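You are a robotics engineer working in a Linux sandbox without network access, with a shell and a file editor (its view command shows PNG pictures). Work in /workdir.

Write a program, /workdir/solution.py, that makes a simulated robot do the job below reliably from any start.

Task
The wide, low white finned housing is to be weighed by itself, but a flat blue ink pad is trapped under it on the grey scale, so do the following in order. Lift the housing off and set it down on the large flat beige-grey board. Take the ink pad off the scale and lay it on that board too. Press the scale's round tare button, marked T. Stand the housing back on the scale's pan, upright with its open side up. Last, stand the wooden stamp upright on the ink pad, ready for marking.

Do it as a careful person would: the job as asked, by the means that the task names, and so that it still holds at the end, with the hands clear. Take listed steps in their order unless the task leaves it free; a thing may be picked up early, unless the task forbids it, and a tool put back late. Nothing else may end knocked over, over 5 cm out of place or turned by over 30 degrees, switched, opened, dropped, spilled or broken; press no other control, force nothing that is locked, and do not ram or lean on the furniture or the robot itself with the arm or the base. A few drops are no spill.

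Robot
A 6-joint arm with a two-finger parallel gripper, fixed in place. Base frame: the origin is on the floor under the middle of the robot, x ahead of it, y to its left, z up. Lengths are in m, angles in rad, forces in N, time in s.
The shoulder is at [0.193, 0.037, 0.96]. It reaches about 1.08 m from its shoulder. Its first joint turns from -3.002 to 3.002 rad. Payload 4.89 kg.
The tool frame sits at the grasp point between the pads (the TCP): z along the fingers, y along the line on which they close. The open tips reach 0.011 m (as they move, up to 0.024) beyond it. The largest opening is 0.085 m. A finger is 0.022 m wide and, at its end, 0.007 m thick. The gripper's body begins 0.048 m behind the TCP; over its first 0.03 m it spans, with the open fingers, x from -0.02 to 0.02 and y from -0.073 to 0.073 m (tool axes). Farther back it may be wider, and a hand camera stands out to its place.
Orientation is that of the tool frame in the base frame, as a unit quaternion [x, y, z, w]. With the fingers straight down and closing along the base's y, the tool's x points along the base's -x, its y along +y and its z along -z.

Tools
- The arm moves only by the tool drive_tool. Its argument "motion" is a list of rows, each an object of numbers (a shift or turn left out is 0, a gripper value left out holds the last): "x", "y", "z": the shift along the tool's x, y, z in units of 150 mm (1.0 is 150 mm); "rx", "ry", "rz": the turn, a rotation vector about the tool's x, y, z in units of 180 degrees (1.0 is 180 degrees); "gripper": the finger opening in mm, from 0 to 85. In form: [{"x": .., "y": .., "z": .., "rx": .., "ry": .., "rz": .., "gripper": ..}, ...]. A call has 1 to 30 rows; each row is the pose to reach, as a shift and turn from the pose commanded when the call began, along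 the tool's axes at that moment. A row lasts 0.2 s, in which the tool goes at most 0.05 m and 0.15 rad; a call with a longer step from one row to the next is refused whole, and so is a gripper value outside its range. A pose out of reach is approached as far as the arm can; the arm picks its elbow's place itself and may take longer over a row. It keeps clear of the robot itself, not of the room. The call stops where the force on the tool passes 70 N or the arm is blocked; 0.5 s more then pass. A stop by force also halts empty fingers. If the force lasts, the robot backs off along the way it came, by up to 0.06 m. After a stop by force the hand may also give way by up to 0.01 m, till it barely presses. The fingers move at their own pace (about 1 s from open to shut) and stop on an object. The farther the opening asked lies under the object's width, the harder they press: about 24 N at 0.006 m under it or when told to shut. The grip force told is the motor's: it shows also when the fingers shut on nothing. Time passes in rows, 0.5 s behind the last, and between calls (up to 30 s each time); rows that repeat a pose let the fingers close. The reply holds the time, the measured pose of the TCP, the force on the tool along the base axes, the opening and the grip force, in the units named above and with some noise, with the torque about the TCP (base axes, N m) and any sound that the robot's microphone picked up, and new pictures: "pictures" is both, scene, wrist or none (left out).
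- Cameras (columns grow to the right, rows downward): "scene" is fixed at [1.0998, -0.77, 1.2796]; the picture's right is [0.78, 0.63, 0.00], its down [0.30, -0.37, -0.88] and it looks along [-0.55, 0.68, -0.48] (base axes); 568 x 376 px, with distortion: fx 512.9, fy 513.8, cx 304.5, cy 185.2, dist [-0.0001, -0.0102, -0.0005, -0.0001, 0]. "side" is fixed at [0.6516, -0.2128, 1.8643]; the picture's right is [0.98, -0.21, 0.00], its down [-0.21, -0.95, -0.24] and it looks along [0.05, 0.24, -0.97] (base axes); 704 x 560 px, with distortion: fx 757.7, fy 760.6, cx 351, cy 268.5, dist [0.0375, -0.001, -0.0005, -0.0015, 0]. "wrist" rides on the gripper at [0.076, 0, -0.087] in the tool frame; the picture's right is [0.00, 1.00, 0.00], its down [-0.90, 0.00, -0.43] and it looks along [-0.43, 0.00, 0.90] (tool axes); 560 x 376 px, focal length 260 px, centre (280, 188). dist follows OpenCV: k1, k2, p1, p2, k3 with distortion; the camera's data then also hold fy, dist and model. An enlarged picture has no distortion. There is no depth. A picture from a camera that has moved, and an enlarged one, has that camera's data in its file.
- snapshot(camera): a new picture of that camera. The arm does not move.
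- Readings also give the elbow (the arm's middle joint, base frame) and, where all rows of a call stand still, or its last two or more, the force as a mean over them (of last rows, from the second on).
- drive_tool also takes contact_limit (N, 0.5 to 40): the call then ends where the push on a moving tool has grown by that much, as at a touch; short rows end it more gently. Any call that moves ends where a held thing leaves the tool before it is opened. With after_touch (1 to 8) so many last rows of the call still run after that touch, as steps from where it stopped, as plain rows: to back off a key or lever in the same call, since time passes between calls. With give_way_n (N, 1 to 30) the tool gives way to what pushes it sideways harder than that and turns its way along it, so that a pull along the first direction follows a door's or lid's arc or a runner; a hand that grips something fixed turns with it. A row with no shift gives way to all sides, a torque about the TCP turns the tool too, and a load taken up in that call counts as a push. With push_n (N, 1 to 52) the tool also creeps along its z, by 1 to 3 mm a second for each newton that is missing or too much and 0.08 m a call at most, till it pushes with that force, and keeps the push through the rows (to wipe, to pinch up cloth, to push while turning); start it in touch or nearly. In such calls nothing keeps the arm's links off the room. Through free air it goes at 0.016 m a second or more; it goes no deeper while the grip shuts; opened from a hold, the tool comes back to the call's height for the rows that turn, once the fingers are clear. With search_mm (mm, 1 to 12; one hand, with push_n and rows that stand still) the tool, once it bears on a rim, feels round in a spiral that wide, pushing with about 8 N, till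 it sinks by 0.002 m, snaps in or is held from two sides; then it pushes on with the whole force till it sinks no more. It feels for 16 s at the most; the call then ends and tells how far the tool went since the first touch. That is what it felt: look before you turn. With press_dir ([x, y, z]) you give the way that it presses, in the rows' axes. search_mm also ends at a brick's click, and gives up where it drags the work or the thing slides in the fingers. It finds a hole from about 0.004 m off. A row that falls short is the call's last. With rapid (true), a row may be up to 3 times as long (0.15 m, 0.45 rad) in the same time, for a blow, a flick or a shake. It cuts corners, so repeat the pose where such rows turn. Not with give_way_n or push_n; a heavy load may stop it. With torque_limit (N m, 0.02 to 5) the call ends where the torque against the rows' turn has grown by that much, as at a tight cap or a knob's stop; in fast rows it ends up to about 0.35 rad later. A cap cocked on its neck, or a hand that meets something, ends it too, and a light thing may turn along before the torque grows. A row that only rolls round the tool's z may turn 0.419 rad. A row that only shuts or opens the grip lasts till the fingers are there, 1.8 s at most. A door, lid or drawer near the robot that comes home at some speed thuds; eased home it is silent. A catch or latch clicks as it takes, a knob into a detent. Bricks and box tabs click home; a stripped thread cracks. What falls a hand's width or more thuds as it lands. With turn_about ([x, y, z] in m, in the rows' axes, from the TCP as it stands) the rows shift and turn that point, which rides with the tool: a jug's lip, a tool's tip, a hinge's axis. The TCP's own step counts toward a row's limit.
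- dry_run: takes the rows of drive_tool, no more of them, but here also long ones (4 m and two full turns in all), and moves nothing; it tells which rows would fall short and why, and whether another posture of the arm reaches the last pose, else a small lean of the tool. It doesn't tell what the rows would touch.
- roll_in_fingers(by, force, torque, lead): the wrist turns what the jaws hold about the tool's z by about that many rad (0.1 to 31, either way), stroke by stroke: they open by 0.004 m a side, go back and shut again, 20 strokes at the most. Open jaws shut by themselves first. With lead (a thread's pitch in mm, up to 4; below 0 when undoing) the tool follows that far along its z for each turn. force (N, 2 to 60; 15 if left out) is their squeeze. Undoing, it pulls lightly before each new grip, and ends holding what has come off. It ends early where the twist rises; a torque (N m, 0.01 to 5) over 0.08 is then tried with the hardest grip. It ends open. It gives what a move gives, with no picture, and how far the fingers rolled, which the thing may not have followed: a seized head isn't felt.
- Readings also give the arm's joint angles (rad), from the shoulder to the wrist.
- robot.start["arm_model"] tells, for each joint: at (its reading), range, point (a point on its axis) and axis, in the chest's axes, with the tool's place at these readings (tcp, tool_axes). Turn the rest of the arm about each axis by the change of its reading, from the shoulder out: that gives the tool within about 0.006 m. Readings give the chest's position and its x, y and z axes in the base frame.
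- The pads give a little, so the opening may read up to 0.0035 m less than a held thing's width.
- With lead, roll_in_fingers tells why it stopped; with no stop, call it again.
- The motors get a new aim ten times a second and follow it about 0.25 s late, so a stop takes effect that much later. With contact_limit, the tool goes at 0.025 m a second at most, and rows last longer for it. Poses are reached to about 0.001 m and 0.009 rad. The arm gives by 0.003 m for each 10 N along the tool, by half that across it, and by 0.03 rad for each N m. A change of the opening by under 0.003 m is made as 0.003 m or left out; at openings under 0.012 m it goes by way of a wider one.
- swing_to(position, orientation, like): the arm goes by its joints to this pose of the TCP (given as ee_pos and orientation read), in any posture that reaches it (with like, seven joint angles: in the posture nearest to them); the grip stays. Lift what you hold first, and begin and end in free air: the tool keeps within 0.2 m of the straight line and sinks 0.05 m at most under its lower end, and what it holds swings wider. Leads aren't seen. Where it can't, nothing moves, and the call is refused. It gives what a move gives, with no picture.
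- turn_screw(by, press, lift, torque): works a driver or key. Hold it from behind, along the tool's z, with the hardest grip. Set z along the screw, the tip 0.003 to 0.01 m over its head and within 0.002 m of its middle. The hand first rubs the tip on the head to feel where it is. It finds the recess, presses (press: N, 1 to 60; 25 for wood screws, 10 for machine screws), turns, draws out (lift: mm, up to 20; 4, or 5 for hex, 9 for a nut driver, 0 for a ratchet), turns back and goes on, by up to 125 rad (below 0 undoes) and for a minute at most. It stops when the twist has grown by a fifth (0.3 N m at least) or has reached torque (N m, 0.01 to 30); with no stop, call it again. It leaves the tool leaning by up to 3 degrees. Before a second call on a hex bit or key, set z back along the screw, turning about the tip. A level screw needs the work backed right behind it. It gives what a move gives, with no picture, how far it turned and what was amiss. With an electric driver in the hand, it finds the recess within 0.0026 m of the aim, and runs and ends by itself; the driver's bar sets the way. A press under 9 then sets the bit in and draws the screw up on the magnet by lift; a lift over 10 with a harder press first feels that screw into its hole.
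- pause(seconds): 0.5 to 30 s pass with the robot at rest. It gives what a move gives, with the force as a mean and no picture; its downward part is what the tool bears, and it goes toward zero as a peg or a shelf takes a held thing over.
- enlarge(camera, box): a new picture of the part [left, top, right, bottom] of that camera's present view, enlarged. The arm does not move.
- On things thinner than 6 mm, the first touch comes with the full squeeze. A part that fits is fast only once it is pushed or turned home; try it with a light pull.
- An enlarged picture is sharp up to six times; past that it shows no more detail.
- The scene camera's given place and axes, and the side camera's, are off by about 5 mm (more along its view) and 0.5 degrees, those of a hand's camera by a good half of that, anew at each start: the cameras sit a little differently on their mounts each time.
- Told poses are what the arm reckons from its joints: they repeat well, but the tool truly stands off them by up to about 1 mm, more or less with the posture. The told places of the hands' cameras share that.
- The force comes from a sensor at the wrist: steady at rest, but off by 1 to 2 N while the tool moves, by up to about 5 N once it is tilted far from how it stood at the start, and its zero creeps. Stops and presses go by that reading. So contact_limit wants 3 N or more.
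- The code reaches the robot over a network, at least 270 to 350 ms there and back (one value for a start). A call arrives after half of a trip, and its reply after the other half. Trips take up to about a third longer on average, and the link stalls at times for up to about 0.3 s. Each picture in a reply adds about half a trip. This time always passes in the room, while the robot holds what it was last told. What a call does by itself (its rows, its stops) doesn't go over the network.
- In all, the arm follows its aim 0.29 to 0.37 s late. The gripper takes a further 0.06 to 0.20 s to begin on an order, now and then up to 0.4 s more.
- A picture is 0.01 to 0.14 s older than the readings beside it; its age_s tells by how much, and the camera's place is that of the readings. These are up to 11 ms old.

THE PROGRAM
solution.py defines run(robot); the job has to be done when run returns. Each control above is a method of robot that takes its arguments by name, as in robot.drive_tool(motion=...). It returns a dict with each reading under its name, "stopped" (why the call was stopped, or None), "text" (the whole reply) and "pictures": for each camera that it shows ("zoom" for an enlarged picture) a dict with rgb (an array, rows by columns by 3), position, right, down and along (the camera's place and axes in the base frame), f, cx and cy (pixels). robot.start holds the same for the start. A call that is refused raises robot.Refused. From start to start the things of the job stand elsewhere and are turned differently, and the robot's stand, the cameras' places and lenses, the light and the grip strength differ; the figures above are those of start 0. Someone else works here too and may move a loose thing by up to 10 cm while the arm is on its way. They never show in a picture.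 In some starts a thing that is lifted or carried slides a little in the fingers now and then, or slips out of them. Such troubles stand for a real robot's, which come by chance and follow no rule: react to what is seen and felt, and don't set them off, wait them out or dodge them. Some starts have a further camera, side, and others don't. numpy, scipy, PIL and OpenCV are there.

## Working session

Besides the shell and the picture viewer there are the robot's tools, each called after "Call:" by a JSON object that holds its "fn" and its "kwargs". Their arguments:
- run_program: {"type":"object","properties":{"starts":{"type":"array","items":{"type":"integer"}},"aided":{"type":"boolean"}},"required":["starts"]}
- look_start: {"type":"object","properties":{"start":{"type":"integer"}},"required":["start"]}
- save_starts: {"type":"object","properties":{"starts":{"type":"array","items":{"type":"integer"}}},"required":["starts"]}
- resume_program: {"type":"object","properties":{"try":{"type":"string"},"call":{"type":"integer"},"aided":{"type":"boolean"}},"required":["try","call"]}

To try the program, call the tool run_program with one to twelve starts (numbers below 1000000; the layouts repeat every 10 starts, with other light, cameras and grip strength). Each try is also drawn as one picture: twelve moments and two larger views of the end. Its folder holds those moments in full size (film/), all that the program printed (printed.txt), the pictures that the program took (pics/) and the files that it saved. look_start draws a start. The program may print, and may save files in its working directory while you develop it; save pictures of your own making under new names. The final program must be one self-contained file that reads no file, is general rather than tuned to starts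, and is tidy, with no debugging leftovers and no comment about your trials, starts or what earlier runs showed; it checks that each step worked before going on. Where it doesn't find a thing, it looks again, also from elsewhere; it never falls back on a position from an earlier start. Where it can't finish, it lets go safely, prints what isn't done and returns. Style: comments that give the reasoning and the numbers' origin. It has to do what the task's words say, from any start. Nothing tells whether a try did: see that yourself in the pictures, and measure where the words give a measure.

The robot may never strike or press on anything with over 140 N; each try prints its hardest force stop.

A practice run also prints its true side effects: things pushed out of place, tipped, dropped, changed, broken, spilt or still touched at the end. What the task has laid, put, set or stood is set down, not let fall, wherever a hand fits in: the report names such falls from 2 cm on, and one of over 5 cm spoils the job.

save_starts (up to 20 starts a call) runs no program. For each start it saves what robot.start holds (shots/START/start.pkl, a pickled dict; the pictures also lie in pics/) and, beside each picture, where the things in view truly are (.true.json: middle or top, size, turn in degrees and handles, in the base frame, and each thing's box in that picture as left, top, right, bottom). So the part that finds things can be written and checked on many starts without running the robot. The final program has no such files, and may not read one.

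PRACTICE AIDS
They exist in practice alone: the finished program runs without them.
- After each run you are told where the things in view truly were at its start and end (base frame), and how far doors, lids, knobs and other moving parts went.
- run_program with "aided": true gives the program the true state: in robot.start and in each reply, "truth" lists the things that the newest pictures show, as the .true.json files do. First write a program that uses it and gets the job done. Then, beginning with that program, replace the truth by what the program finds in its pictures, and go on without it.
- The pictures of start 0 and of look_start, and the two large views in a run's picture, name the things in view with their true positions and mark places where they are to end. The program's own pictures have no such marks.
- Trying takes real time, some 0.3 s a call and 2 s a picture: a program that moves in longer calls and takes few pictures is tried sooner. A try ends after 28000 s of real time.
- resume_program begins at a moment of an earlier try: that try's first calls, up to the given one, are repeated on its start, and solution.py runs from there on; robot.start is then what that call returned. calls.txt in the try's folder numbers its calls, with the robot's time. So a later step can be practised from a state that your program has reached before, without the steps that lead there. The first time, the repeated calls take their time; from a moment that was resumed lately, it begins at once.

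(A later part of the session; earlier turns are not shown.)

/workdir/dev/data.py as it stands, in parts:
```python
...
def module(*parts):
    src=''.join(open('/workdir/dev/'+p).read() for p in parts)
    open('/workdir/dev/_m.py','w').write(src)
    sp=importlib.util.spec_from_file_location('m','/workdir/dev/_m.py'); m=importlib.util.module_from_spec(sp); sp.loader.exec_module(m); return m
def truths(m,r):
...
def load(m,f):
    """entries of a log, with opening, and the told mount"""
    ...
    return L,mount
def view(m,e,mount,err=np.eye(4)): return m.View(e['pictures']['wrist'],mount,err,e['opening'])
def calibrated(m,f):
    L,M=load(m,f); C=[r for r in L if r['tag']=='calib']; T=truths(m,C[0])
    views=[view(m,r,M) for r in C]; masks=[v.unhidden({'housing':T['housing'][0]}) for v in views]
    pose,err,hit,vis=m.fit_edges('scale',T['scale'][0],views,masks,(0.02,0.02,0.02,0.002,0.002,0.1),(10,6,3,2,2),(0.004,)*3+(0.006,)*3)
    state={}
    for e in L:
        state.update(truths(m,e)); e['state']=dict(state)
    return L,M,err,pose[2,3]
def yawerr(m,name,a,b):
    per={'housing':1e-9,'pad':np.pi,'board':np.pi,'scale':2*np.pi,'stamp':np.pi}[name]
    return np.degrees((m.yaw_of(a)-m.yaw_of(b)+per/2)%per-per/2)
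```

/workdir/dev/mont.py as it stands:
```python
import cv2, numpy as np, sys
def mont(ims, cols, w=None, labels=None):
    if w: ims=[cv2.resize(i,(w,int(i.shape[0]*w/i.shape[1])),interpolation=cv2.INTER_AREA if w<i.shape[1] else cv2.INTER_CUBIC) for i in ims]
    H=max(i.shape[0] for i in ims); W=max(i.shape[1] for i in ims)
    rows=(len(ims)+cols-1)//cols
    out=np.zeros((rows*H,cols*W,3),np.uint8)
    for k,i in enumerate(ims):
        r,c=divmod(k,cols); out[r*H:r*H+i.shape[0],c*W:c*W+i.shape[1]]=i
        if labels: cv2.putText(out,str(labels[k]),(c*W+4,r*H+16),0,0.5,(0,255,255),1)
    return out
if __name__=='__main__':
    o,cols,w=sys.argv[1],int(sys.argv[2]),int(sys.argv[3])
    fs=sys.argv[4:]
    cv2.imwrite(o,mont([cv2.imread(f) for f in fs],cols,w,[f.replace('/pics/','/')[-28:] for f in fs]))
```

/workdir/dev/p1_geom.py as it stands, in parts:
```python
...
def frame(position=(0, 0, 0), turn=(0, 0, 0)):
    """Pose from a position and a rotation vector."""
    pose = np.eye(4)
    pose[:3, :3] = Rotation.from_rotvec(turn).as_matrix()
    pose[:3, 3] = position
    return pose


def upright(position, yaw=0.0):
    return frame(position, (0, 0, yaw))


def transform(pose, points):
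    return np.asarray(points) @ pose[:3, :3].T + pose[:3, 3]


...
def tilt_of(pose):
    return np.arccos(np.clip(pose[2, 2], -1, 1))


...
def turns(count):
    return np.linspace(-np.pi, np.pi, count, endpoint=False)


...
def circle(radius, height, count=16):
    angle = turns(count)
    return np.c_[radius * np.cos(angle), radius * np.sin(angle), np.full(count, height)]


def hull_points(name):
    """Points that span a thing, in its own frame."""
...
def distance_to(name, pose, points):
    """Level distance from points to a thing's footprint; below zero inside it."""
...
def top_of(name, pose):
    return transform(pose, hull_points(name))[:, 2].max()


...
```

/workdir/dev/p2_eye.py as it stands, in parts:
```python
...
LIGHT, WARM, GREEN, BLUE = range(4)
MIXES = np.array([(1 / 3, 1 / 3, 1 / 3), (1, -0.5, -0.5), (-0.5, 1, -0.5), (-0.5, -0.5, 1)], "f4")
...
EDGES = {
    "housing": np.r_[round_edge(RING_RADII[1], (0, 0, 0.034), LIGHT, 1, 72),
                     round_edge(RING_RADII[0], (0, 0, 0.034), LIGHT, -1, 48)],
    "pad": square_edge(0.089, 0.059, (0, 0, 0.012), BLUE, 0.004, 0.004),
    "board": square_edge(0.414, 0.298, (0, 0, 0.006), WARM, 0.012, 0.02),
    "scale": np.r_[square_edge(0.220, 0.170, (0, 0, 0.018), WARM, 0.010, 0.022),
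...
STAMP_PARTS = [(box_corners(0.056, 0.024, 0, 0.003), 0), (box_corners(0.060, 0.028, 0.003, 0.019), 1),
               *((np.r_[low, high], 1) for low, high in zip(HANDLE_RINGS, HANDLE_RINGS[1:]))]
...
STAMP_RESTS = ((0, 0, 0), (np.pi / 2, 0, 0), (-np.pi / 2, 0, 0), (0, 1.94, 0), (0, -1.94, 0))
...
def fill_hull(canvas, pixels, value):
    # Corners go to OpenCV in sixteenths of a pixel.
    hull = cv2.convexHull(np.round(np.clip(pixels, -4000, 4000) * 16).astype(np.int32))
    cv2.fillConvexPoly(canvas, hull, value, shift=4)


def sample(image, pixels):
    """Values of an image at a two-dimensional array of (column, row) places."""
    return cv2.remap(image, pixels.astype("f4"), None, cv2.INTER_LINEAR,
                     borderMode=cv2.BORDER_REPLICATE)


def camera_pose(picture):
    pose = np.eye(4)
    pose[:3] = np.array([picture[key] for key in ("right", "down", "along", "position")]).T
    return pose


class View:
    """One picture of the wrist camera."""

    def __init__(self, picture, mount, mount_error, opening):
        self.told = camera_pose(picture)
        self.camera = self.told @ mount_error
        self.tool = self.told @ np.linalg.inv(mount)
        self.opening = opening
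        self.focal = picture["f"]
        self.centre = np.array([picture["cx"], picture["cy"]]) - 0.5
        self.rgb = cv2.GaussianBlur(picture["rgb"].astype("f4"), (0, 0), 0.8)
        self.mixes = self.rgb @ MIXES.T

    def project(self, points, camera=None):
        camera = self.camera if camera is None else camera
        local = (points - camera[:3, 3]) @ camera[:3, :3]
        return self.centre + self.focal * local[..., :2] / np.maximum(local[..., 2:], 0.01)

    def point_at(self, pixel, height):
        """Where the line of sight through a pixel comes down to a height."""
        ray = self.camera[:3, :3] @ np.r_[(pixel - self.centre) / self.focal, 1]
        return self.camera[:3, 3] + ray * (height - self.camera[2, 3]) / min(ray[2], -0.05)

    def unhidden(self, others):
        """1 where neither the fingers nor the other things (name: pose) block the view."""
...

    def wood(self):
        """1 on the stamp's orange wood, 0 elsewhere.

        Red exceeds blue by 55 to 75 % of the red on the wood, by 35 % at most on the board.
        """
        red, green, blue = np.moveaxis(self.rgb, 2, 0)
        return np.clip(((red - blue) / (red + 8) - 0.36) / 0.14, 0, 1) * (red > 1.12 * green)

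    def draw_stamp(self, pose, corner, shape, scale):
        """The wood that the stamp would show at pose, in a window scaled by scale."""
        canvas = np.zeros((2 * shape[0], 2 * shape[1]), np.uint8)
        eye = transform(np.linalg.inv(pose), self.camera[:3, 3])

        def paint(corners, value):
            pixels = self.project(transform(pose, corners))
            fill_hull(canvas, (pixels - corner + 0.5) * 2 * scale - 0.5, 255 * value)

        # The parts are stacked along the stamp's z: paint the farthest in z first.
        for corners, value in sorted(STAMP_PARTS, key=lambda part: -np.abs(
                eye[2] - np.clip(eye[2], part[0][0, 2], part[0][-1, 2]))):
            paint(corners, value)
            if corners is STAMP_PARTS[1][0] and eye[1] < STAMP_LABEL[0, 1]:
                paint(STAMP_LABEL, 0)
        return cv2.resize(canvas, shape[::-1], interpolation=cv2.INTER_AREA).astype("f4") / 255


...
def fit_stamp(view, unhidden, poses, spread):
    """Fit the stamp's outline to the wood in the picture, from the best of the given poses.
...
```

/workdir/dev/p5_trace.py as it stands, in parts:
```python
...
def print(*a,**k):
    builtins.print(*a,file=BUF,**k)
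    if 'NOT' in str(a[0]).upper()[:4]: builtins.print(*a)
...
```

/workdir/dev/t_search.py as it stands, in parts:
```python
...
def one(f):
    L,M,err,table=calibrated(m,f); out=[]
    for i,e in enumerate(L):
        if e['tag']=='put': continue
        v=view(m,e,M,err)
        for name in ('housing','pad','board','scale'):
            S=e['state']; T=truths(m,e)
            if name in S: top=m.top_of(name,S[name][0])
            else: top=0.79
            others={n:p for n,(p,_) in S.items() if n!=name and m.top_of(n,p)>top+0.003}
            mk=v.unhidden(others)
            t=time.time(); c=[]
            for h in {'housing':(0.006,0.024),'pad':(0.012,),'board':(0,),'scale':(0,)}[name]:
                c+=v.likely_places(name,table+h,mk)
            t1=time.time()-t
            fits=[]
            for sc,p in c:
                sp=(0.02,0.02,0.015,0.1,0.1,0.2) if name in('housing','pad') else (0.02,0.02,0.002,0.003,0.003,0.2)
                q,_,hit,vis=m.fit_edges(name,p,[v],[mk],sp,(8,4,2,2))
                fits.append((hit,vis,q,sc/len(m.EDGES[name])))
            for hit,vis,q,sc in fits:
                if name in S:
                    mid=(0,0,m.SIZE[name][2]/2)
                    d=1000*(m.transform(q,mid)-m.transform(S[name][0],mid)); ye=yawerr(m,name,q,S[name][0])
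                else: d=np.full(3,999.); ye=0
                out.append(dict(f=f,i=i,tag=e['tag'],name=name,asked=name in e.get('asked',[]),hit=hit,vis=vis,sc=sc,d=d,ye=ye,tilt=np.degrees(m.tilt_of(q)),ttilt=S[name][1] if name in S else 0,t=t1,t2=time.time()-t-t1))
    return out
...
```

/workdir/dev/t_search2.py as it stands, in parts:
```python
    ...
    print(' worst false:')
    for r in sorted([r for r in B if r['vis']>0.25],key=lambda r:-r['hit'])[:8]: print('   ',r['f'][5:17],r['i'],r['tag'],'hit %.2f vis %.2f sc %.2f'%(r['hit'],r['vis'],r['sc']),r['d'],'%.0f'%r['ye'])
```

```bash
cd /workdir && sed -i "s/sp=(0.02,0.02,0.015,0.1,0.1,0.2) if name in('housing','pad')/sp=(0.02,0.02,0.015,0.1,0.1,0.2 if name=='pad' else 1e-4) if name in('housing','pad')/" dev/t_search.py && sed -i "s/key=lambda r:-r\['hit'\])/key=lambda r:-r['hit']*r['vis'])/" dev/t_search2.py && cat >> dev/t_search2.py <<'E'
    for tag in ('look_at','pick'):
        o=[r for r in ok if r['tag']==tag and r['i']>0]
        if o: print('  ',tag,len(o),'mean',np.mean([r['d'] for r in o],0),'sd',np.std([r['d'] for r in o],0),'max',np.abs([r['d'] for r in o]).max(0),'tilt',np.percentile([r['tilt'] for r in o],[50,90,100]))
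E
time OMP_NUM_THREADS=1 OPENBLAS_NUM_THREADS=1 python3 dev/t_search.py; python3 dev/t_search2.py
```

```text
===== housing 459 897 time 0.03199351853677305 0.1011502742767334 0.11620126853650299
asked 88 ok 88 mean [ 0.36 -0.04 -0.22] sd [0.72 0.7  0.61] max [2.01 1.96 1.51] yaw 2.8374830905015644e-08 tilt [0.23 0.41 0.72]
 hit pct [0.97 0.99 1.   1.  ] vis [0.81 0.82 0.85 1.  ]
 worst false:
    005_start0/l 30 look_at hit 1.00 vis 0.49 sc 0.38 [ 6.19 -9.22  6.93] -0
    004_start0/l 7 pick hit 0.55 vis 0.86 sc 0.37 [ -0.46   4.39 -11.53] 0
    005_start6/l 7 pick hit 0.54 vis 0.86 sc 0.33 [  0.16  -3.46 -14.82] -0
    005_start2/l 7 pick hit 0.53 vis 0.87 sc 0.35 [  1.87  -4.4  -12.2 ] 0
    004_start4/l 19 look_at hit 0.98 vis 0.47 sc 0.35 [-10.02 -11.14  11.33] 0
    004_start4/l 33 look_at hit 0.93 vis 0.49 sc 0.42 [-4.71  9.92  8.63] -0
    005_start9/l 7 pick hit 0.53 vis 0.86 sc 0.35 [  1.23  -5.3  -12.5 ] -0
    004_start4/l 7 pick hit 0.51 vis 0.88 sc 0.35 [  0.65  -4.07 -12.47] 0
   look_at 50 mean [ 0.38 -0.02 -0.18] sd [0.63 0.63 0.6 ] max [1.48 1.96 1.32] tilt [0.19 0.35 0.4 ]
   pick 26 mean [ 0.37  0.03 -0.35] sd [0.58 0.67 0.64] max [1.46 1.55 1.51] tilt [0.24 0.39 0.45]
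===== pad 173 505 time 0.1494086266970564 0.3876800537109375 0.04254567552808464
asked 77 ok 77 mean [ 0.39 -0.11 -0.36] sd [0.74 0.97 2.08] max [ 2.86  3.44 11.04] yaw 0.6117859872605821 tilt [0.6  1.26 2.08]
 hit pct [1. 1. 1. 1.] vis [0.82 0.9  1.   1.  ]
 worst false:
    005_start5/l 15 look_at hit 0.81 vis 1.00 sc 0.43 [ 133.77 -343.6    -7.27] -88
    005_start3/l 0 look_at hit 0.80 vis 1.00 sc 0.38 [999. 999. 999.] 0
    005_start5/l 0 look_at hit 0.80 vis 1.00 sc 0.40 [999. 999. 999.] 0
    005_start7/l 0 look_at hit 0.80 vis 1.00 sc 0.43 [999. 999. 999.] 0
    005_start7/l 15 look_at hit 0.80 vis 1.00 sc 0.43 [ 109.87 -346.27   -9.6 ] -88
    005_start3/l 0 look_at hit 0.78 vis 1.00 sc 0.38 [999. 999. 999.] 0
    005_start3/l 15 look_at hit 0.78 vis 1.00 sc 0.38 [ 136.28 -344.32   -9.77] -88
    005_start5/l 0 look_at hit 0.78 vis 1.00 sc 0.39 [999. 999. 999.] 0
   look_at 62 mean [ 0.38 -0.13 -0.55] sd [0.81 1.02 2.24] max [ 2.86  3.44 11.04] tilt [0.68 1.3  2.08]
   pick 15 mean [ 0.41 -0.03  0.38] sd [0.38 0.72 0.82] max [0.98 1.32 1.99] tilt [0.43 0.84 1.28]
===== board 249 429 time 0.13319419056265053 0.28090453147888184 0.05242106028362713
asked 62 ok 62 mean [ 0.96  0.46 -0.07] sd [1.85 2.13 0.7 ] max [3.92 3.86 1.5 ] yaw 1.1864418239319274 tilt [0.09 0.11 0.15]
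 hit pct [0.88 0.92 0.94 0.96] vis [0.65 0.7  0.72 0.75]
 worst false:
    005_start2/l 0 look_at hit 0.59 vis 0.92 sc 0.48 [ 69.69 -10.09  -0.79] -0
    005_start2/l 15 look_at hit 0.62 vis 0.85 sc 0.49 [ 81.79 -12.03  -0.88] -0
    005_start5/l 5 look_at hit 0.58 vis 0.89 sc 0.52 [-58.09   4.66   1.07] 0
    005_start14/ 5 look_at hit 0.52 vis 1.00 sc 0.50 [-117.46  -35.68   -0.41] 0
    005_start2/l 5 look_at hit 0.54 vis 0.95 sc 0.49 [-91.88  14.68   0.18] -1
    005_start2/l 13 look_at hit 0.54 vis 0.95 sc 0.50 [-91.27  14.71  -0.22] -1
    005_start9/l 23 look_at hit 0.77 vis 0.67 sc 0.44 [  4.14 -62.42  -0.96] 1
    005_start2/l 14 look_at hit 0.56 vis 0.92 sc 0.48 [-69.73  11.48  -0.77] -1
   look_at 50 mean [ 0.96  0.59 -0.09] sd [1.73 2.06 0.66] max [3.92 3.86 1.49] tilt [0.1  0.11 0.15]
===== scale 217 461 time 0.3353388780689521 0.7963614463806152 0.05421057106119342
asked 50 ok 50 mean [ 0.32  0.09 -0.61] sd [0.78 0.81 0.7 ] max [2.08 2.67 2.02] yaw 0.7075596806923881 tilt [0.02 0.04 0.05]
 hit pct [0.89 0.94 0.98 1.  ] vis [0.49 0.51 0.74 0.78]
 worst false:
    005_start7/l 15 look_at hit 0.46 vis 1.00 sc 0.32 [37.75  1.   -0.32] 180
    005_start7/l 23 look_at hit 0.42 vis 1.00 sc 0.30 [37.38  2.13 -0.56] -179
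    004_start0/l 11 look_at hit 0.42 vis 0.98 sc 0.28 [-34.18   3.84   1.42] 1
    004_start0/l 14 pick hit 0.43 vis 0.94 sc 0.31 [36.47  0.4  -0.26] 180
    004_start4/l 24 look_at hit 0.41 vis 1.00 sc 0.30 [35.72 -0.2  -0.16] 180
    005_start0/l 14 look_at hit 0.40 vis 0.98 sc 0.27 [-33.59   3.55   1.86] 1
    005_start14/ 17 pick hit 0.47 vis 0.84 sc 0.30 [35.63 -0.15 -1.42] -180
    005_start3/l 13 look_at hit 0.39 vis 1.00 sc 0.33 [36.62  1.88  1.4 ] 180
   look_at 38 mean [ 0.36 -0.11 -0.88] sd [0.6  0.52 0.52] max [1.83 1.02 2.02] tilt [0.02 0.04 0.05]
real	2m39.738s
user	5m12.244s
sys	0m0.842s
```

```bash
cd /workdir && cat > dev/t_wood.py <<'E'
from data import *
m=module('p1_geom.py','p2_eye.py')
ims=[]
def add(e,v):
    im=e['pictures']['wrist']['rgb'][...,::-1].copy(); w=v.wood()>0.5
    cs,_=cv2.findContours(w.astype(np.uint8),cv2.RETR_LIST,cv2.CHAIN_APPROX_NONE); cv2.drawContours(im,cs,-1,(0,255,0),1); ims.append(im)
for s,idx in ((5,(15,0)),(3,(0,)),(9,(0,))):
    L,M=load(m,f'runs/005_start{s}/log.pkl')
    for i in idx: add(L[i],view(m,L[i],M))
for s in (0,1,2,6,7,14):
    L,M=load(m,f'runs/005_start{s}/log.pkl')
    H=[e for e in L if e.get('held')=='stamp']; add(H[1],view(m,H[1],M))
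L,M=load(m,f'runs/004_start0/log.pkl'); add(L[-1],view(m,L[-1],M))
L,M=load(m,f'runs/005_start8/log.pkl'); add(L[-2],view(m,L[-2],M))
cv2.imwrite('dev/out/a.png',mont(ims,3))
E
python3 dev/t_wood.py
```

```text
(no output)
```

View /workdir/dev/out/a.png

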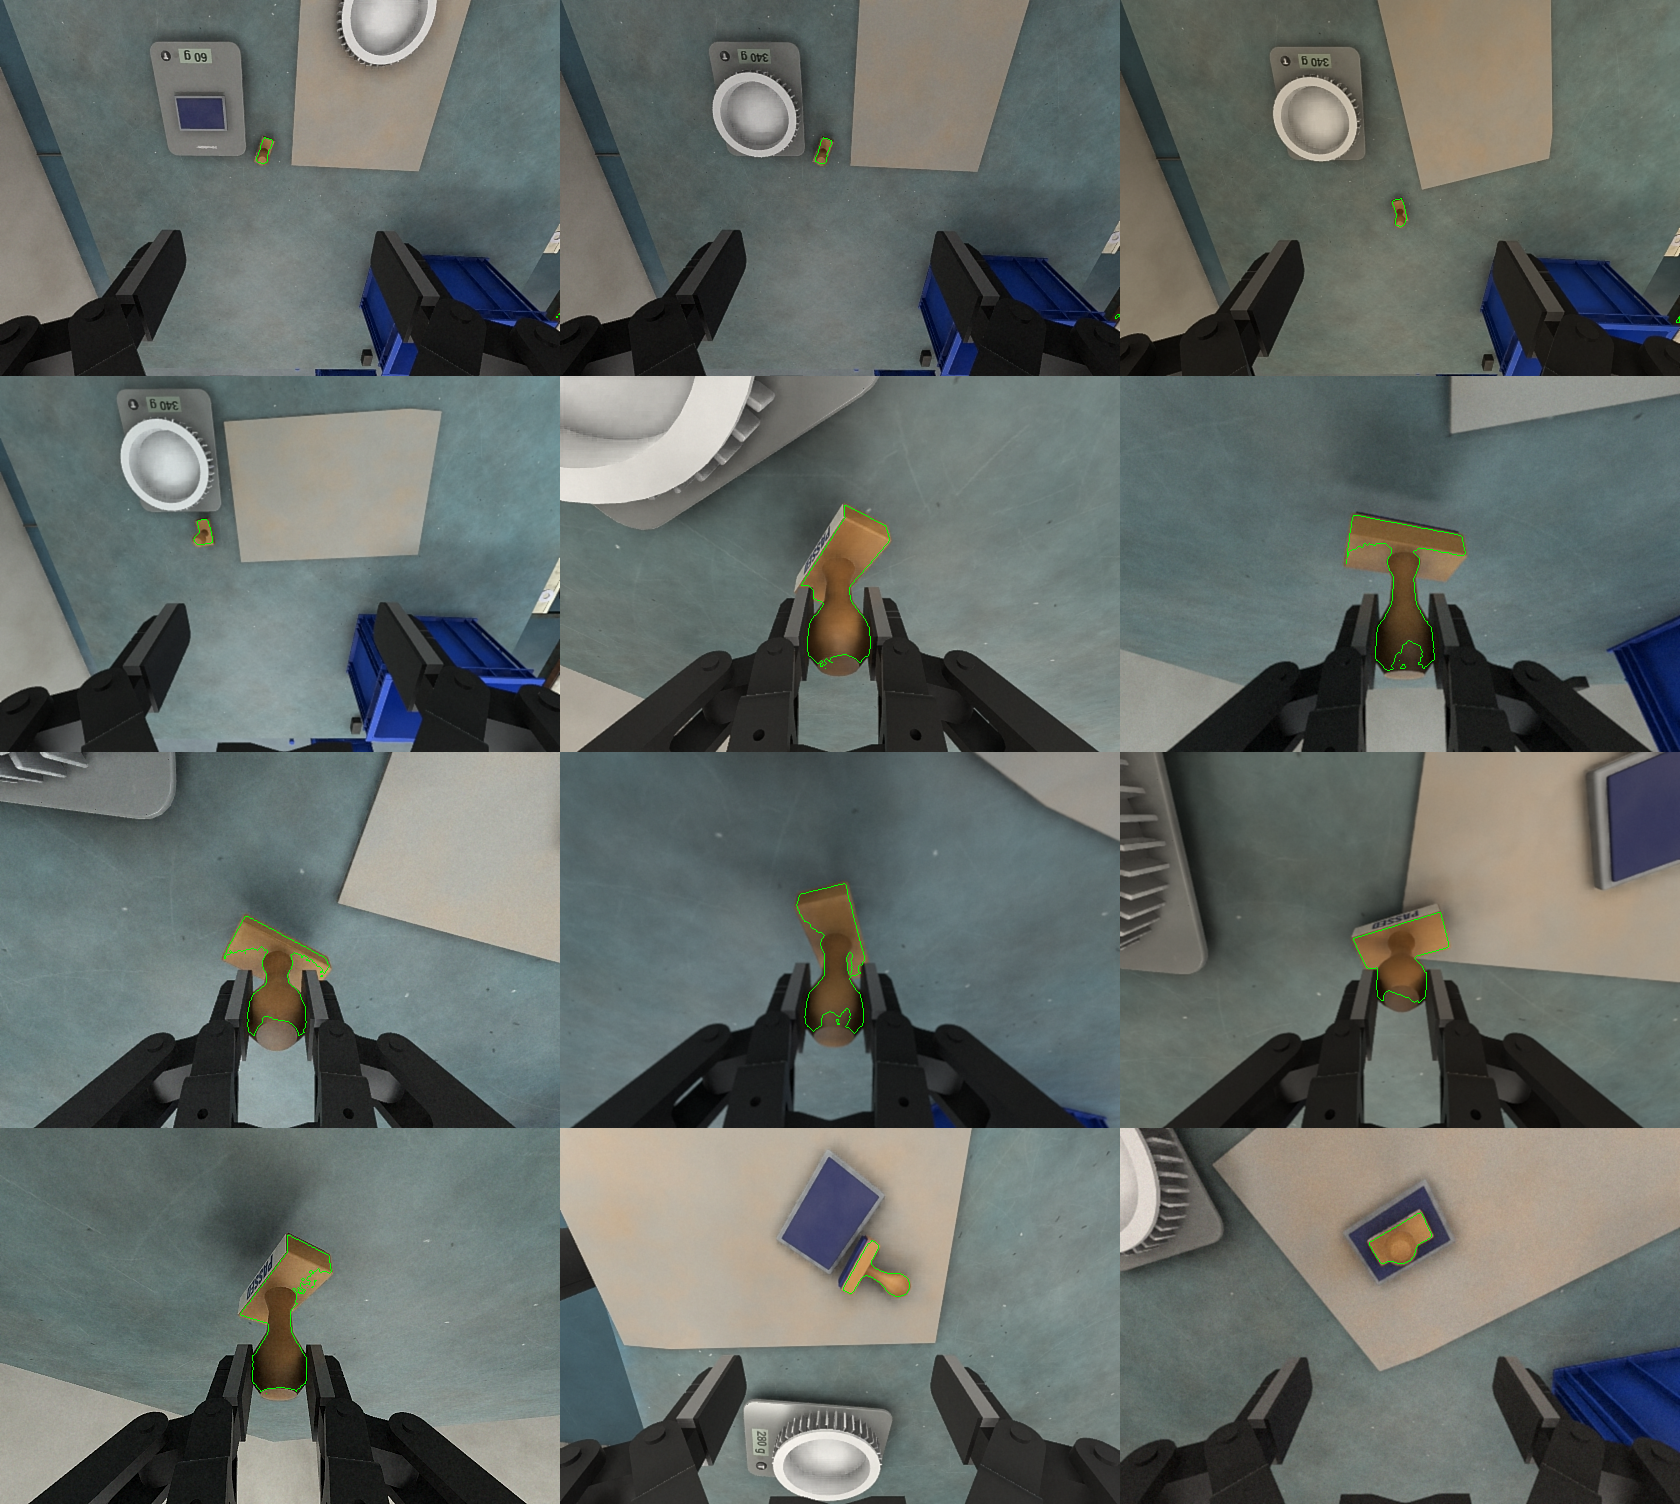

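```bash
cd /workdir && cat > dev/t_col.py <<'E'
from data import *
m=module('p1_geom.py','p2_eye.py')
np.set_printoptions(precision=2,suppress=True,linewidth=200)
for f in sorted(glob.glob('runs/00[45]_*/log.pkl')):
    L,M,err,table=calibrated(m,f); W=[];B=[];H=[];P=[]
    for e in L:
        v=view(m,e,M,err); T=truths(m,e); S=e['state']; sh=v.rgb.shape[:2]
        if 'stamp' in T and T['stamp'][1]<3:
            mk=v.unhidden({}); a=v.draw_stamp(T['stamp'][0],np.zeros(2),sh,1)>0.99
            b=v.draw_stamp(T['stamp'][0]@m.upright((0,0,0),np.pi),np.zeros(2),sh,1)>0.99
            w=cv2.erode((a&b).astype(np.uint8),np.ones((7,7),np.uint8))*mk>0; W.append(v.rgb[w])
        for name,A in (('board',B),('housing',H),('pad',P)):
            if name in T and e['tag']!='put':
                mk=v.unhidden({n:p for n,(p,_) in S.items() if n!=name and m.top_of(n,p)>m.top_of(name,T[name][0])}); c=np.zeros(sh,np.uint8); m.fill_hull(c,v.project(m.transform(T[name][0],m.EDGES[name][:,:3])),1)
                A.append(v.rgb[cv2.erode(c,np.ones((9,9),np.uint8))*mk>0][::5])
    W,B,H,P=[np.log(np.concatenate(x)+6) for x in (W,B,H,P)]
    print(f[5:17])
    for lab,k in (('R-G',(1,-1,0)),('R-B',(1,0,-1)),('2R-G-B',(1,-.5,-.5))):
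        print('   ',lab.ljust(7),'wood',np.percentile(W@k,[1,5,20,50,90]),'board',np.percentile(B@k,[50,90,99,99.9]),'white',np.percentile(H@k,[50,99]),'felt',np.percentile(P@k,[1,50,99]))
E
python3 dev/t_col.py
```

```text
004_start0/l
    R-G     wood [0.27 0.29 0.3  0.33 0.39] board [0.06 0.08 0.09 0.11] white [0.01 0.02] felt [-0.05 -0.03 -0.  ]
    R-B     wood [0.63 0.68 0.76 0.84 0.97] board [0.15 0.19 0.22 0.26] white [0.04 0.04] felt [-0.49 -0.44 -0.35]
    2R-G-B  wood [0.45 0.48 0.53 0.58 0.68] board [0.11 0.14 0.16 0.18] white [0.02 0.03] felt [-0.27 -0.24 -0.18]
004_start4/l
    R-G     wood [0.24 0.26 0.3  0.34 0.39] board [0.07 0.09 0.11 0.12] white [0.02 0.03] felt [-0.04 -0.02  0.01]
    R-B     wood [0.53 0.59 0.74 0.83 0.95] board [0.16 0.2  0.24 0.27] white [0.04 0.06] felt [-0.48 -0.43 -0.32]
    2R-G-B  wood [0.39 0.42 0.52 0.59 0.67] board [0.11 0.15 0.17 0.19] white [0.03 0.04] felt [-0.26 -0.22 -0.16]
005_start0/l
    R-G     wood [0.19 0.27 0.3  0.33 0.38] board [0.06 0.08 0.09 0.1 ] white [0.01 0.02] felt [-0.05 -0.03 -0.  ]
    R-B     wood [0.37 0.6  0.73 0.83 0.95] board [0.15 0.19 0.22 0.25] white [0.04 0.04] felt [-0.49 -0.44 -0.34]
    2R-G-B  wood [0.28 0.44 0.52 0.58 0.66] board [0.11 0.13 0.16 0.18] white [0.02 0.03] felt [-0.27 -0.24 -0.17]
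005_start1/l
    R-G     wood [0.1  0.18 0.2  0.27 0.32] board [0.01 0.03 0.04 0.05] white [-0.04 -0.03] felt [-0.12 -0.09 -0.05]
    R-B     wood [0.22 0.4  0.49 0.71 0.85] board [0.07 0.11 0.14 0.17] white [-0.05 -0.04] felt [-0.6  -0.52 -0.42]
    2R-G-B  wood [0.16 0.29 0.35 0.49 0.59] board [0.04 0.07 0.09 0.11] white [-0.05 -0.04] felt [-0.35 -0.31 -0.24]
005_start14/
    R-G     wood [0.17 0.2  0.26 0.29 0.35] board [0.03 0.05 0.07 0.08] white [-0.02 -0.01] felt [-0.11 -0.07 -0.02]
    R-B     wood [0.41 0.49 0.66 0.79 0.91] board [0.11 0.15 0.19 0.22] white [-0.01  0.01] felt [-0.55 -0.48 -0.37]
    2R-G-B  wood [0.3  0.34 0.46 0.54 0.63] board [0.07 0.1  0.13 0.15] white [-0.02  0.  ] felt [-0.32 -0.27 -0.2 ]
005_start2/l
    R-G     wood [0.11 0.18 0.22 0.27 0.33] board [0.02 0.04 0.05 0.06] white [-0.03  0.  ] felt [-0.11 -0.08 -0.04]
    R-B     wood [0.23 0.4  0.54 0.69 0.84] board [0.08 0.12 0.15 0.18] white [-0.04  0.  ] felt [-0.58 -0.52 -0.41]
    2R-G-B  wood [0.17 0.29 0.39 0.48 0.58] board [0.05 0.08 0.1  0.12] white [-0.04  0.  ] felt [-0.34 -0.3  -0.23]
005_start3/l
    R-G     wood [0.19 0.27 0.34 0.37 0.42] board [0.1  0.12 0.14 0.15] white [0.05 0.06] felt [-0.01  0.01  0.04]
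    R-B     wood [0.4  0.61 0.83 0.94 1.09] board [0.28 0.32 0.35 0.38] white [0.15 0.17] felt [-0.38 -0.32 -0.22]
    2R-G-B  wood [0.3  0.44 0.59 0.66 0.76] board [0.19 0.22 0.25 0.26] white [0.1  0.11] felt [-0.19 -0.16 -0.09]
005_start5/l
    R-G     wood [0.01 0.22 0.29 0.32 0.37] board [0.06 0.08 0.1  0.11] white [0.01 0.02] felt [-0.06 -0.03  0.01]
    R-B     wood [0.03 0.44 0.67 0.78 0.92] board [0.16 0.2  0.23 0.25] white [0.02 0.04] felt [-0.51 -0.45 -0.34]
    2R-G-B  wood [0.02 0.33 0.48 0.55 0.64] board [0.11 0.14 0.16 0.18] white [0.02 0.03] felt [-0.28 -0.24 -0.17]
005_start6/l
    R-G     wood [0.13 0.21 0.25 0.28 0.32] board [0.01 0.03 0.05 0.06] white [-0.04 -0.03] felt [-0.11 -0.09 -0.05]
    R-B     wood [0.26 0.45 0.62 0.72 0.83] board [0.06 0.1  0.14 0.17] white [-0.06 -0.05] felt [-0.61 -0.55 -0.45]
    2R-G-B  wood [0.2  0.33 0.43 0.5  0.57] board [0.03 0.07 0.09 0.11] white [-0.05 -0.04] felt [-0.35 -0.32 -0.25]
005_start7/l
    R-G     wood [0.03 0.27 0.31 0.34 0.4 ] board [0.08 0.1  0.12 0.12] white [0.03 0.04] felt [-0.03 -0.01  0.02]
    R-B     wood [0.09 0.62 0.74 0.83 1.01] board [0.2  0.25 0.28 0.3 ] white [0.08 0.1 ] felt [-0.44 -0.38 -0.28]
    2R-G-B  wood [0.06 0.45 0.52 0.59 0.7 ] board [0.14 0.17 0.2  0.21] white [0.05 0.07] felt [-0.23 -0.2  -0.13]
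005_start8/l
    R-G     wood [0.19 0.24 0.32 0.35 0.4 ] board [0.08 0.11 0.12 0.14] white [0.03 0.05] felt [-0.04 -0.    0.04]
    R-B     wood [0.37 0.46 0.76 0.84 0.98] board [0.19 0.23 0.27 0.3 ] white [0.07 0.09] felt [-0.47 -0.39 -0.29]
    2R-G-B  wood [0.28 0.35 0.54 0.59 0.69] board [0.14 0.17 0.2  0.22] white [0.05 0.07] felt [-0.25 -0.2  -0.13]
005_start9/l
    R-G     wood [0.12 0.2  0.25 0.28 0.33] board [0.02 0.04 0.05 0.06] white [-0.03 -0.03] felt [-0.1  -0.08 -0.05]
    R-B     wood [0.24 0.45 0.63 0.74 0.86] board [0.1  0.14 0.17 0.2 ] white [-0.03 -0.02] felt [-0.57 -0.51 -0.41]
    2R-G-B  wood [0.18 0.33 0.44 0.51 0.59] board [0.06 0.09 0.11 0.13] white [-0.03 -0.02] felt [-0.33 -0.29 -0.23]
```

```bash
cd /workdir && python3 - <<'E'
s=open('dev/p2_eye.py').read()
s=s.replace('''    def __init__(self, picture, mount, mount_error, opening):
        self.told = camera_pose(picture)
        self.camera = self.told @ mount_error
        self.tool = self.told @ np.linalg.inv(mount)
''','''    def __init__(self, picture, eye, opening):
        self.told = camera_pose(picture)
        self.camera = self.told @ eye.mount_error
        self.tool = self.told @ np.linalg.inv(eye.mount)
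''').replace('''picture["rgb"].astype("f4"), (0, 0), 0.8)
        self.mixes = self.rgb @ MIXES.T
''','''picture["rgb"].astype("f4"), (0, 0), 0.8) * eye.gains
        self.mixes = self.rgb @ MIXES.T
        self.hues = np.log(self.rgb + 6) @ MIXES.T      # the same in light and in shade
''')
old=s[s.index('    def wood(self):'):s.index('    def draw_stamp')]
s=s.replace(old,'''    def wood(self):
        """1 on the stamp's wood, 0 elsewhere. Its warmth is 0.3 to 0.7, the board's under 0.17."""
        return np.clip((self.hues[..., WARM] - 0.17) / 0.14, 0, 1)

''')
s+='''

def resting_stamps(view, pixel, ground):
    """The ways in which a stamp whose wood is seen around a pixel could rest on the ground."""
    place = view.point_at(pixel, view.camera[2, 3] - 0.01)
    for _ in range(2):
        floor = ground(place)
        place = view.point_at(pixel, floor + 0.025)
    corners = np.concatenate([corners for corners, _ in STAMP_PARTS])
    poses = []
    for rest in STAMP_RESTS:
        for yaw in turns(12):
            pose = upright((0, 0, 0), yaw) @ frame(turn=rest) @ frame((0, 0, -0.03))
            rise = -transform(pose, corners)[:, 2].min()
            poses.append(frame(view.point_at(pixel, floor + rise)) @ pose)
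    return poses
'''
open('dev/p2_eye.py','w').write(s)
s=open('dev/data.py').read()
s=s.replace("def view(m,e,mount,err=np.eye(4)): return m.View(e['pictures']['wrist'],mount,err,e['opening'])",
"""from types import SimpleNamespace as NS
GAINS=[np.ones(3,'f4')]
def view(m,e,mount,err=np.eye(4)): return m.View(e['pictures']['wrist'],NS(mount=mount,mount_error=err,gains=GAINS[0]),e['opening'])""")
s=s.replace("    state={}\n","""    ring=m.transform(T['housing'][0],m.circle(0.071,0.034))
    w=np.median(np.concatenate([m.sample(v.rgb,v.project(ring)[None])[0] for v in views]),axis=0); GAINS[0]=GAINS[0]*(w.mean()/w).astype('f4')
    state={}
""")
open('dev/data.py','w').write(s)
E
cat > dev/t_stamp.py <<'E'
from data import *
import time
from multiprocessing import Pool
m=module('p1_geom.py','p2_eye.py')
np.set_printoptions(precision=1,suppress=True,linewidth=200)
def one(f):
    L,M,err,table=calibrated(m,f); out=[]
    for i,e in enumerate(L):
        if e.get('held')=='stamp': continue
        v=view(m,e,M,err); S=e['state']; T=truths(m,e)
        def ground(p):
            return max([table]+[m.top_of(n,q) for n,(q,_) in S.items() if n not in('stamp','housing') and m.distance_to(n,q,p)<0])
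        mk=v.unhidden({})
        n,lab,st,cen=cv2.connectedComponentsWithStats((v.wood()>0.5).astype(np.uint8))
        for b in 1+np.argsort(-st[1:,4])[:3]:
            place=v.point_at(cen[b],table+0.025); depth=(place-v.camera[:3,3])@v.camera[:3,2]
            area=st[b,4]*(depth/v.focal)**2*1e4
            if area<3: continue
            t=time.time()
            q,ov,vis=m.fit_stamp(v,mk,m.resting_stamps(v,cen[b],ground),np.array((0.02,0.02,0.002,0.05,0.05,0.5)))
            if 'stamp' in S:
                d=1000*(m.transform(q,(0,0,0.037))-m.transform(S['stamp'][0],(0,0,0.037))); ye=yawerr(m,'stamp',q,S['stamp'][0])
            else: d=np.full(3,999.); ye=0
            out.append(dict(f=f,i=i,tag=e['tag'],asked='stamp' in e.get('asked',[]),ov=ov,vis=vis,area=area,depth=depth,d=d,ye=ye,tilt=np.degrees(m.tilt_of(q)),ttilt=S['stamp'][1],t=time.time()-t,pose=q))
    return out
if __name__=='__main__':
    R=sum(Pool(2).map(one,sorted(glob.glob('runs/00[45]_*/log.pkl'))),[])
    pickle.dump(R,open('dev/out/stamp.pkl','wb'))
    def show(r): print(r['f'][5:17],'%2d'%r['i'],r['tag'].ljust(8),'*' if r['asked'] else ' ','ov %.2f vis %.2f area %.0f depth %.2f'%(r['ov'],r['vis'],r['area'],r['depth']),r['d'],'yaw %.0f tilt %.0f (%d) t %.1f'%(r['ye'],r['tilt'],r['ttilt'],r['t']))
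    good=lambda r: np.linalg.norm(r['d'])<8 and abs(r['tilt']-r['ttilt'])<10
    for tag in ('pick','look_at','calib','put'):
        o=[r for r in R if r['tag']==tag and good(r) and r['vis']>0.7]
        print(tag,len(o),'mean',np.mean([r['d'] for r in o],0),'sd',np.std([r['d'] for r in o],0),'max',np.abs([r['d'] for r in o]).max(0),'tilt',np.percentile([r['tilt'] for r in o],[50,90,100]),'yaw',np.percentile([abs(r['ye']) for r in o],[50,90,100]),'ov',100*np.percentile([r['ov'] for r in o],[0,10,50]),'area',np.percentile([r['area'] for r in o],[0,50,100]),'t',np.mean([r['t'] for r in o]))
    print('bad:')
    for r in sorted([r for r in R if not good(r)],key=lambda r:-r['ov'])[:30]: show(r)
    print('asked near:')
    for r in R:
        if r['asked'] and r['tag']=='pick': show(r)
E
time OMP_NUM_THREADS=1 OPENBLAS_NUM_THREADS=1 python3 dev/t_stamp.py
```

```text
pick 14 mean [ 1.4  0.  -1.7] sd [1.3 0.9 0.8] max [4.9 1.9 3.8] tilt [0.9 1.4 1.9] yaw [0.3 1.2 1.7] ov [93.3 94.6 96.2] area [18.1 21.8 26.5] t 0.4323711565562657
look_at 110 mean [ 1.1 -0.4 -1.3] sd [1.5 1.2 1. ] max [6.5 5.9 3.8] tilt [ 0.6  2.3 91.5] yaw [0.6 3.2 6. ] ov [84.6 88.4 93.3] area [16.5 23.  34. ] t 0.45542164065621116
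calib 17 mean [ 1.6 -0.8 -1.5] sd [1.1 1.1 1. ] max [3.3 2.5 3. ] tilt [0.7 3.5 4.7] yaw [0.6 3.1 5.6] ov [75.1 88.9 92.7] area [14.7 22.7 30.4] t 0.42002661087933707
put 3 mean [ 0.3 -0.3 -1.9] sd [0.4 0.3 0.4] max [0.8 0.6 2.5] tilt [0.8 1.2 1.3] yaw [0.8 1.1 1.1] ov [94.7 94.8 95.2] area [21.7 29.7 30.6] t 0.5051961739857992
bad:
005_start6/l 37 look_at    ov 0.96 vis 0.00 area 16 depth 0.38 [-23.2   4.4 -24. ] yaw 74 tilt 89 (0) t 0.5
005_start2/l 19 put        ov 0.94 vis 0.04 area 8 depth 0.18 [-22.5  -4.2 -24.2] yaw 20 tilt 89 (0) t 0.5
005_start8/l 17 pick       ov 0.93 vis 0.35 area 11 depth 0.22 [ -1.2  -2.4 -23.2] yaw 78 tilt 89 (0) t 0.6
005_start5/l 18 put        ov 0.93 vis 0.02 area 4 depth 0.18 [-10.3   1.1 -22.5] yaw 17 tilt 90 (0) t 0.4
005_start1/l 26 look_at    ov 0.92 vis 0.00 area 7 depth 0.44 [-32.1  37.6 -14.5] yaw 71 tilt 111 (0) t 0.3
005_start1/l 34 look_at    ov 0.91 vis 0.02 area 6 depth 0.33 [-28.6   7.1 -14.6] yaw 50 tilt 111 (0) t 0.3
004_start4/l 19 look_at    ov 0.91 vis 0.17 area 12 depth 0.44 [ -1.   -5.5 -23.3] yaw 81 tilt 90 (0) t 0.5
004_start4/l 13 look_at    ov 0.91 vis 0.04 area 9 depth 0.40 [ -2.1  -3.9 -23.4] yaw 86 tilt 89 (0) t 0.7
005_start2/l 30 look_at    ov 0.91 vis 0.00 area 4 depth 0.46 [ 20.1  -8.5 -15. ] yaw 76 tilt 111 (0) t 0.5
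005_start2/l 46 look_at  * ov 0.90 vis 0.00 area 17 depth 0.41 [-138.3  533.8  -41.8] yaw -76 tilt 89 (0) t 0.4
005_start14/ 16 look_at    ov 0.89 vis 0.65 area 11 depth 0.39 [  1.   -4.  -24.4] yaw 82 tilt 90 (0) t 0.4
005_start6/l 15 look_at    ov 0.89 vis 0.00 area 4 depth 0.79 [314.8 953.5 -23.7] yaw -10 tilt 90 (0) t 0.3
005_start6/l  0 look_at  * ov 0.89 vis 0.00 area 6 depth 0.79 [308.2 953.9 -23.8] yaw -7 tilt 90 (0) t 0.6
005_start7/l 15 look_at    ov 0.89 vis 0.08 area 12 depth 0.80 [469.  872.6 -24.4] yaw -16 tilt 90 (0) t 0.5
005_start3/l 17 pick       ov 0.88 vis 0.02 area 4 depth 0.23 [-25.3 -12.7 -14.1] yaw 12 tilt 111 (0) t 0.4
005_start2/l 30 look_at    ov 0.88 vis 0.00 area 6 depth 0.44 [-21.1  16.3 -14.5] yaw -59 tilt 110 (0) t 0.5
005_start7/l  0 look_at  * ov 0.87 vis 0.08 area 13 depth 0.80 [469.7 873.9 -24.6] yaw -17 tilt 90 (0) t 0.4
005_start5/l 15 look_at    ov 0.87 vis 0.12 area 5 depth 0.78 [506.9 869.  -13.4] yaw -8 tilt 111 (0) t 0.5
005_start1/l 23 look_at    ov 0.87 vis 0.00 area 7 depth 0.59 [-582.9  837.6  -14.5] yaw 47 tilt 111 (0) t 0.4
005_start5/l  0 look_at  * ov 0.87 vis 0.10 area 7 depth 0.78 [534.9 876.3 -22.4] yaw 34 tilt 90 (0) t 0.4
004_start0/l 14 pick       ov 0.84 vis 0.06 area 9 depth 0.22 [  0.9  -2.2 -23.1] yaw 83 tilt 90 (0) t 0.6
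005_start8/l 22 look_at    ov 0.82 vis 0.40 area 8 depth 0.38 [ -1.6  -0.6 -22.2] yaw 78 tilt 90 (0) t 0.5
004_start4/l 23 look_at    ov 0.82 vis 0.04 area 4 depth 0.40 [-36.4  18.6 -14.5] yaw -0 tilt 111 (0) t 0.4
005_start14/ 25 look_at    ov 0.82 vis 0.90 area 13 depth 0.44 [  2.8  -0.  -16.2] yaw 2 tilt 110 (0) t 0.3
005_start2/l 22 look_at    ov 0.81 vis 0.15 area 18 depth 0.38 [  7.9  11.7 -23.7] yaw -45 tilt 86 (0) t 0.7
005_start5/l 17 pick       ov 0.79 vis 0.08 area 22 depth 0.23 [5.7 8.7 0.6] yaw -7 tilt 4 (0) t 0.5
005_start9/l 15 look_at    ov 0.77 vis 0.48 area 13 depth 0.75 [455.9 971.8 -24. ] yaw 68 tilt 92 (0) t 0.4
004_start4/l 12 look_at    ov 0.75 vis 0.60 area 16 depth 0.76 [ 206.3 1108.2  -22.9] yaw -67 tilt 92 (0) t 0.6
005_start9/l 10 put        ov 0.75 vis 0.58 area 4 depth 0.14 [-21.2  20.9 -14.9] yaw -38 tilt 111 (0) t 0.4
005_start1/l 23 look_at    ov 0.75 vis 0.08 area 6 depth 0.38 [ -0.4  -1.8 -23. ] yaw -8 tilt 89 (0) t 0.4
asked near:
004_start0/l 27 pick     * ov 0.96 vis 1.00 area 22 depth 0.20 [ 1.4  0.4 -1.3] yaw 0 tilt 1 (0) t 0.5
004_start4/l 31 pick     * ov 0.93 vis 1.00 area 22 depth 0.20 [ 1.2 -1.  -1.5] yaw 0 tilt 1 (0) t 0.4
005_start0/l 42 pick     * ov 0.96 vis 1.00 area 22 depth 0.19 [ 1.6  0.3 -1.4] yaw -0 tilt 1 (0) t 0.3
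005_start1/l 36 pick     * ov 0.95 vis 1.00 area 27 depth 0.19 [ 4.9 -0.3 -3.8] yaw -0 tilt 1 (0) t 0.3
005_start14/ 36 pick     * ov 0.95 vis 1.00 area 23 depth 0.20 [ 2.8 -0.4 -2.2] yaw 0 tilt 1 (0) t 0.3
005_start2/l 41 pick     * ov 0.97 vis 1.00 area 23 depth 0.20 [ 0.7 -1.  -2.2] yaw -1 tilt 1 (0) t 0.5
005_start3/l 36 pick     * ov 0.97 vis 1.00 area 21 depth 0.19 [ 0.8 -1.2 -1.2] yaw -2 tilt 0 (0) t 0.3
005_start5/l 36 pick     * ov 0.97 vis 1.00 area 19 depth 0.19 [ 0.5 -0.8 -0.7] yaw -0 tilt 1 (0) t 0.5
005_start6/l 39 pick     * ov 0.96 vis 1.00 area 22 depth 0.19 [ 3.   1.  -2.6] yaw -1 tilt 1 (0) t 0.5
005_start6/l 45 pick     * ov 0.97 vis 1.00 area 19 depth 0.20 [ 1.3  1.9 -1.7] yaw 0 tilt 1 (0) t 0.5
005_start7/l 36 pick     * ov 0.97 vis 1.00 area 22 depth 0.20 [ 0.4 -0.3 -1.4] yaw 0 tilt 0 (0) t 0.5
005_start8/l 36 pick     * ov 0.97 vis 1.00 area 21 depth 0.20 [ 0.9  0.3 -0.9] yaw 0 tilt 0 (0) t 0.5
005_start9/l 36 pick     * ov 0.96 vis 1.00 area 18 depth 0.19 [ 1.   0.3 -1.7] yaw 1 tilt 1 (0) t 0.4
real	1m2.759s
user	1m54.848s
sys	0m0.781s
```

```bash
cd /workdir && cat > dev/t_stamp2.py <<'E'
from data import *
m=module('p1_geom.py','p2_eye.py')
np.set_printoptions(precision=1,suppress=True,linewidth=200)
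R=pickle.load(open('dev/out/stamp.pkl','rb'))
def show(r): print(r['f'][5:17],'%2d'%r['i'],r['tag'].ljust(8),'*' if r['asked'] else ' ','ov %.2f vis %.2f area %.0f depth %.2f'%(r['ov'],r['vis'],r['area'],r['depth']),r['d'],'yaw %.0f tilt %.0f (%d) t %.1f'%(r['ye'],r['tilt'],r['ttilt'],r['t']))
good=lambda r: np.linalg.norm(r['d'])<8 and abs(r['tilt']-r['ttilt'])<10
for r in R:
    if not good(r) and r['vis']>0.8: show(r)
print('asked, poor')
for r in R:
    if r['asked'] and good(r) and (r['vis']<0.97 or r['ov']<0.88): show(r)
ims=[]
def overlay(e,v,pose):
    at=v.project(m.transform(pose,m.hull_points('stamp'))); c=(at.min(0)+at.max(0))/2; h=np.ptp(at,axis=0).max()*0.62
    k=440/(2*h); corner=c-h; A=np.array([[k,0,-(corner[0]-.5)*k-.5],[0,k,-(corner[1]-.5)*k-.5]],float)
    im=cv2.warpAffine(e['pictures']['wrist']['rgb'][...,::-1].copy(),A,(440,440),flags=cv2.INTER_CUBIC)
    w=cv2.warpAffine(v.wood().astype('f4'),A,(440,440))>0.5
    d=v.draw_stamp(pose,corner,(440,440),k)>0.5
    for a,col in ((w,(0,255,0)),(d,(0,0,255))):
        cv2.drawContours(im,cv2.findContours(a.astype(np.uint8),cv2.RETR_LIST,cv2.CHAIN_APPROX_NONE)[0],-1,col,1)
    ims.append(im)
for s in (0,1,2,6,14,7):
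    L,M,err,table=calibrated(m,f'runs/005_start{s}/log.pkl')
    e=[e for e in L if e['tag']=='pick' and 'stamp' in e['asked']][0]; overlay(e,view(m,e,M,err),e['state']['stamp'][0])
    e=[e for e in L if e.get('held')=='stamp'][0]; overlay(e,view(m,e,M,err),e['state']['stamp'][0])
cv2.imwrite('dev/out/a.png',mont(ims,4))
E
python3 dev/t_stamp2.py
```

```text
004_start4/l 10 look_at    ov 0.63 vis 0.90 area 60 depth 0.54 [-476.9 1016.9    1.5] yaw 34 tilt 15 (0) t 0.5
004_start4/l 11 look_at    ov 0.63 vis 0.88 area 61 depth 0.54 [-476.3 1015.8    3.2] yaw 37 tilt 14 (0) t 0.5
004_start4/l 17 look_at    ov 0.50 vis 0.90 area 6 depth 0.70 [-189.7 1092.9  -24.4] yaw 22 tilt 90 (0) t 0.4
005_start1/l 16 look_at    ov 0.73 vis 0.83 area 19 depth 0.38 [-18.4   0.6  -1.2] yaw 11 tilt 7 (0) t 0.4
005_start14/ 13 look_at    ov 0.69 vis 0.94 area 51 depth 0.53 [-466.6 1008.3  -13.3] yaw 11 tilt 99 (0) t 0.4
005_start14/ 14 look_at    ov 0.67 vis 0.94 area 54 depth 0.53 [-467.2 1010.8  -12.6] yaw 11 tilt 99 (0) t 0.4
005_start14/ 25 look_at    ov 0.82 vis 0.90 area 13 depth 0.44 [  2.8  -0.  -16.2] yaw 2 tilt 110 (0) t 0.3
005_start2/l  0 look_at  * ov 0.36 vis 0.85 area 25 depth 0.77 [279.8 959.3 -15.2] yaw -75 tilt 109 (0) t 0.6
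asked, poor
004_start0/l  0 look_at  * ov 0.92 vis 0.06 area 11 depth 0.65 [ 4.4 -2.6 -0.3] yaw 0 tilt 0 (0) t 0.7
005_start0/l  0 look_at  * ov 0.92 vis 0.06 area 11 depth 0.65 [ 4.3 -2.1 -0.3] yaw 1 tilt 0 (0) t 0.4
005_start1/l  0 look_at  * ov 0.85 vis 1.00 area 23 depth 0.68 [-0.9 -0.2 -1.5] yaw 1 tilt 1 (0) t 0.3
005_start6/l  0 look_at  * ov 0.88 vis 1.00 area 21 depth 0.66 [ 3.4  0.  -1.2] yaw -4 tilt 2 (0) t 0.5
```

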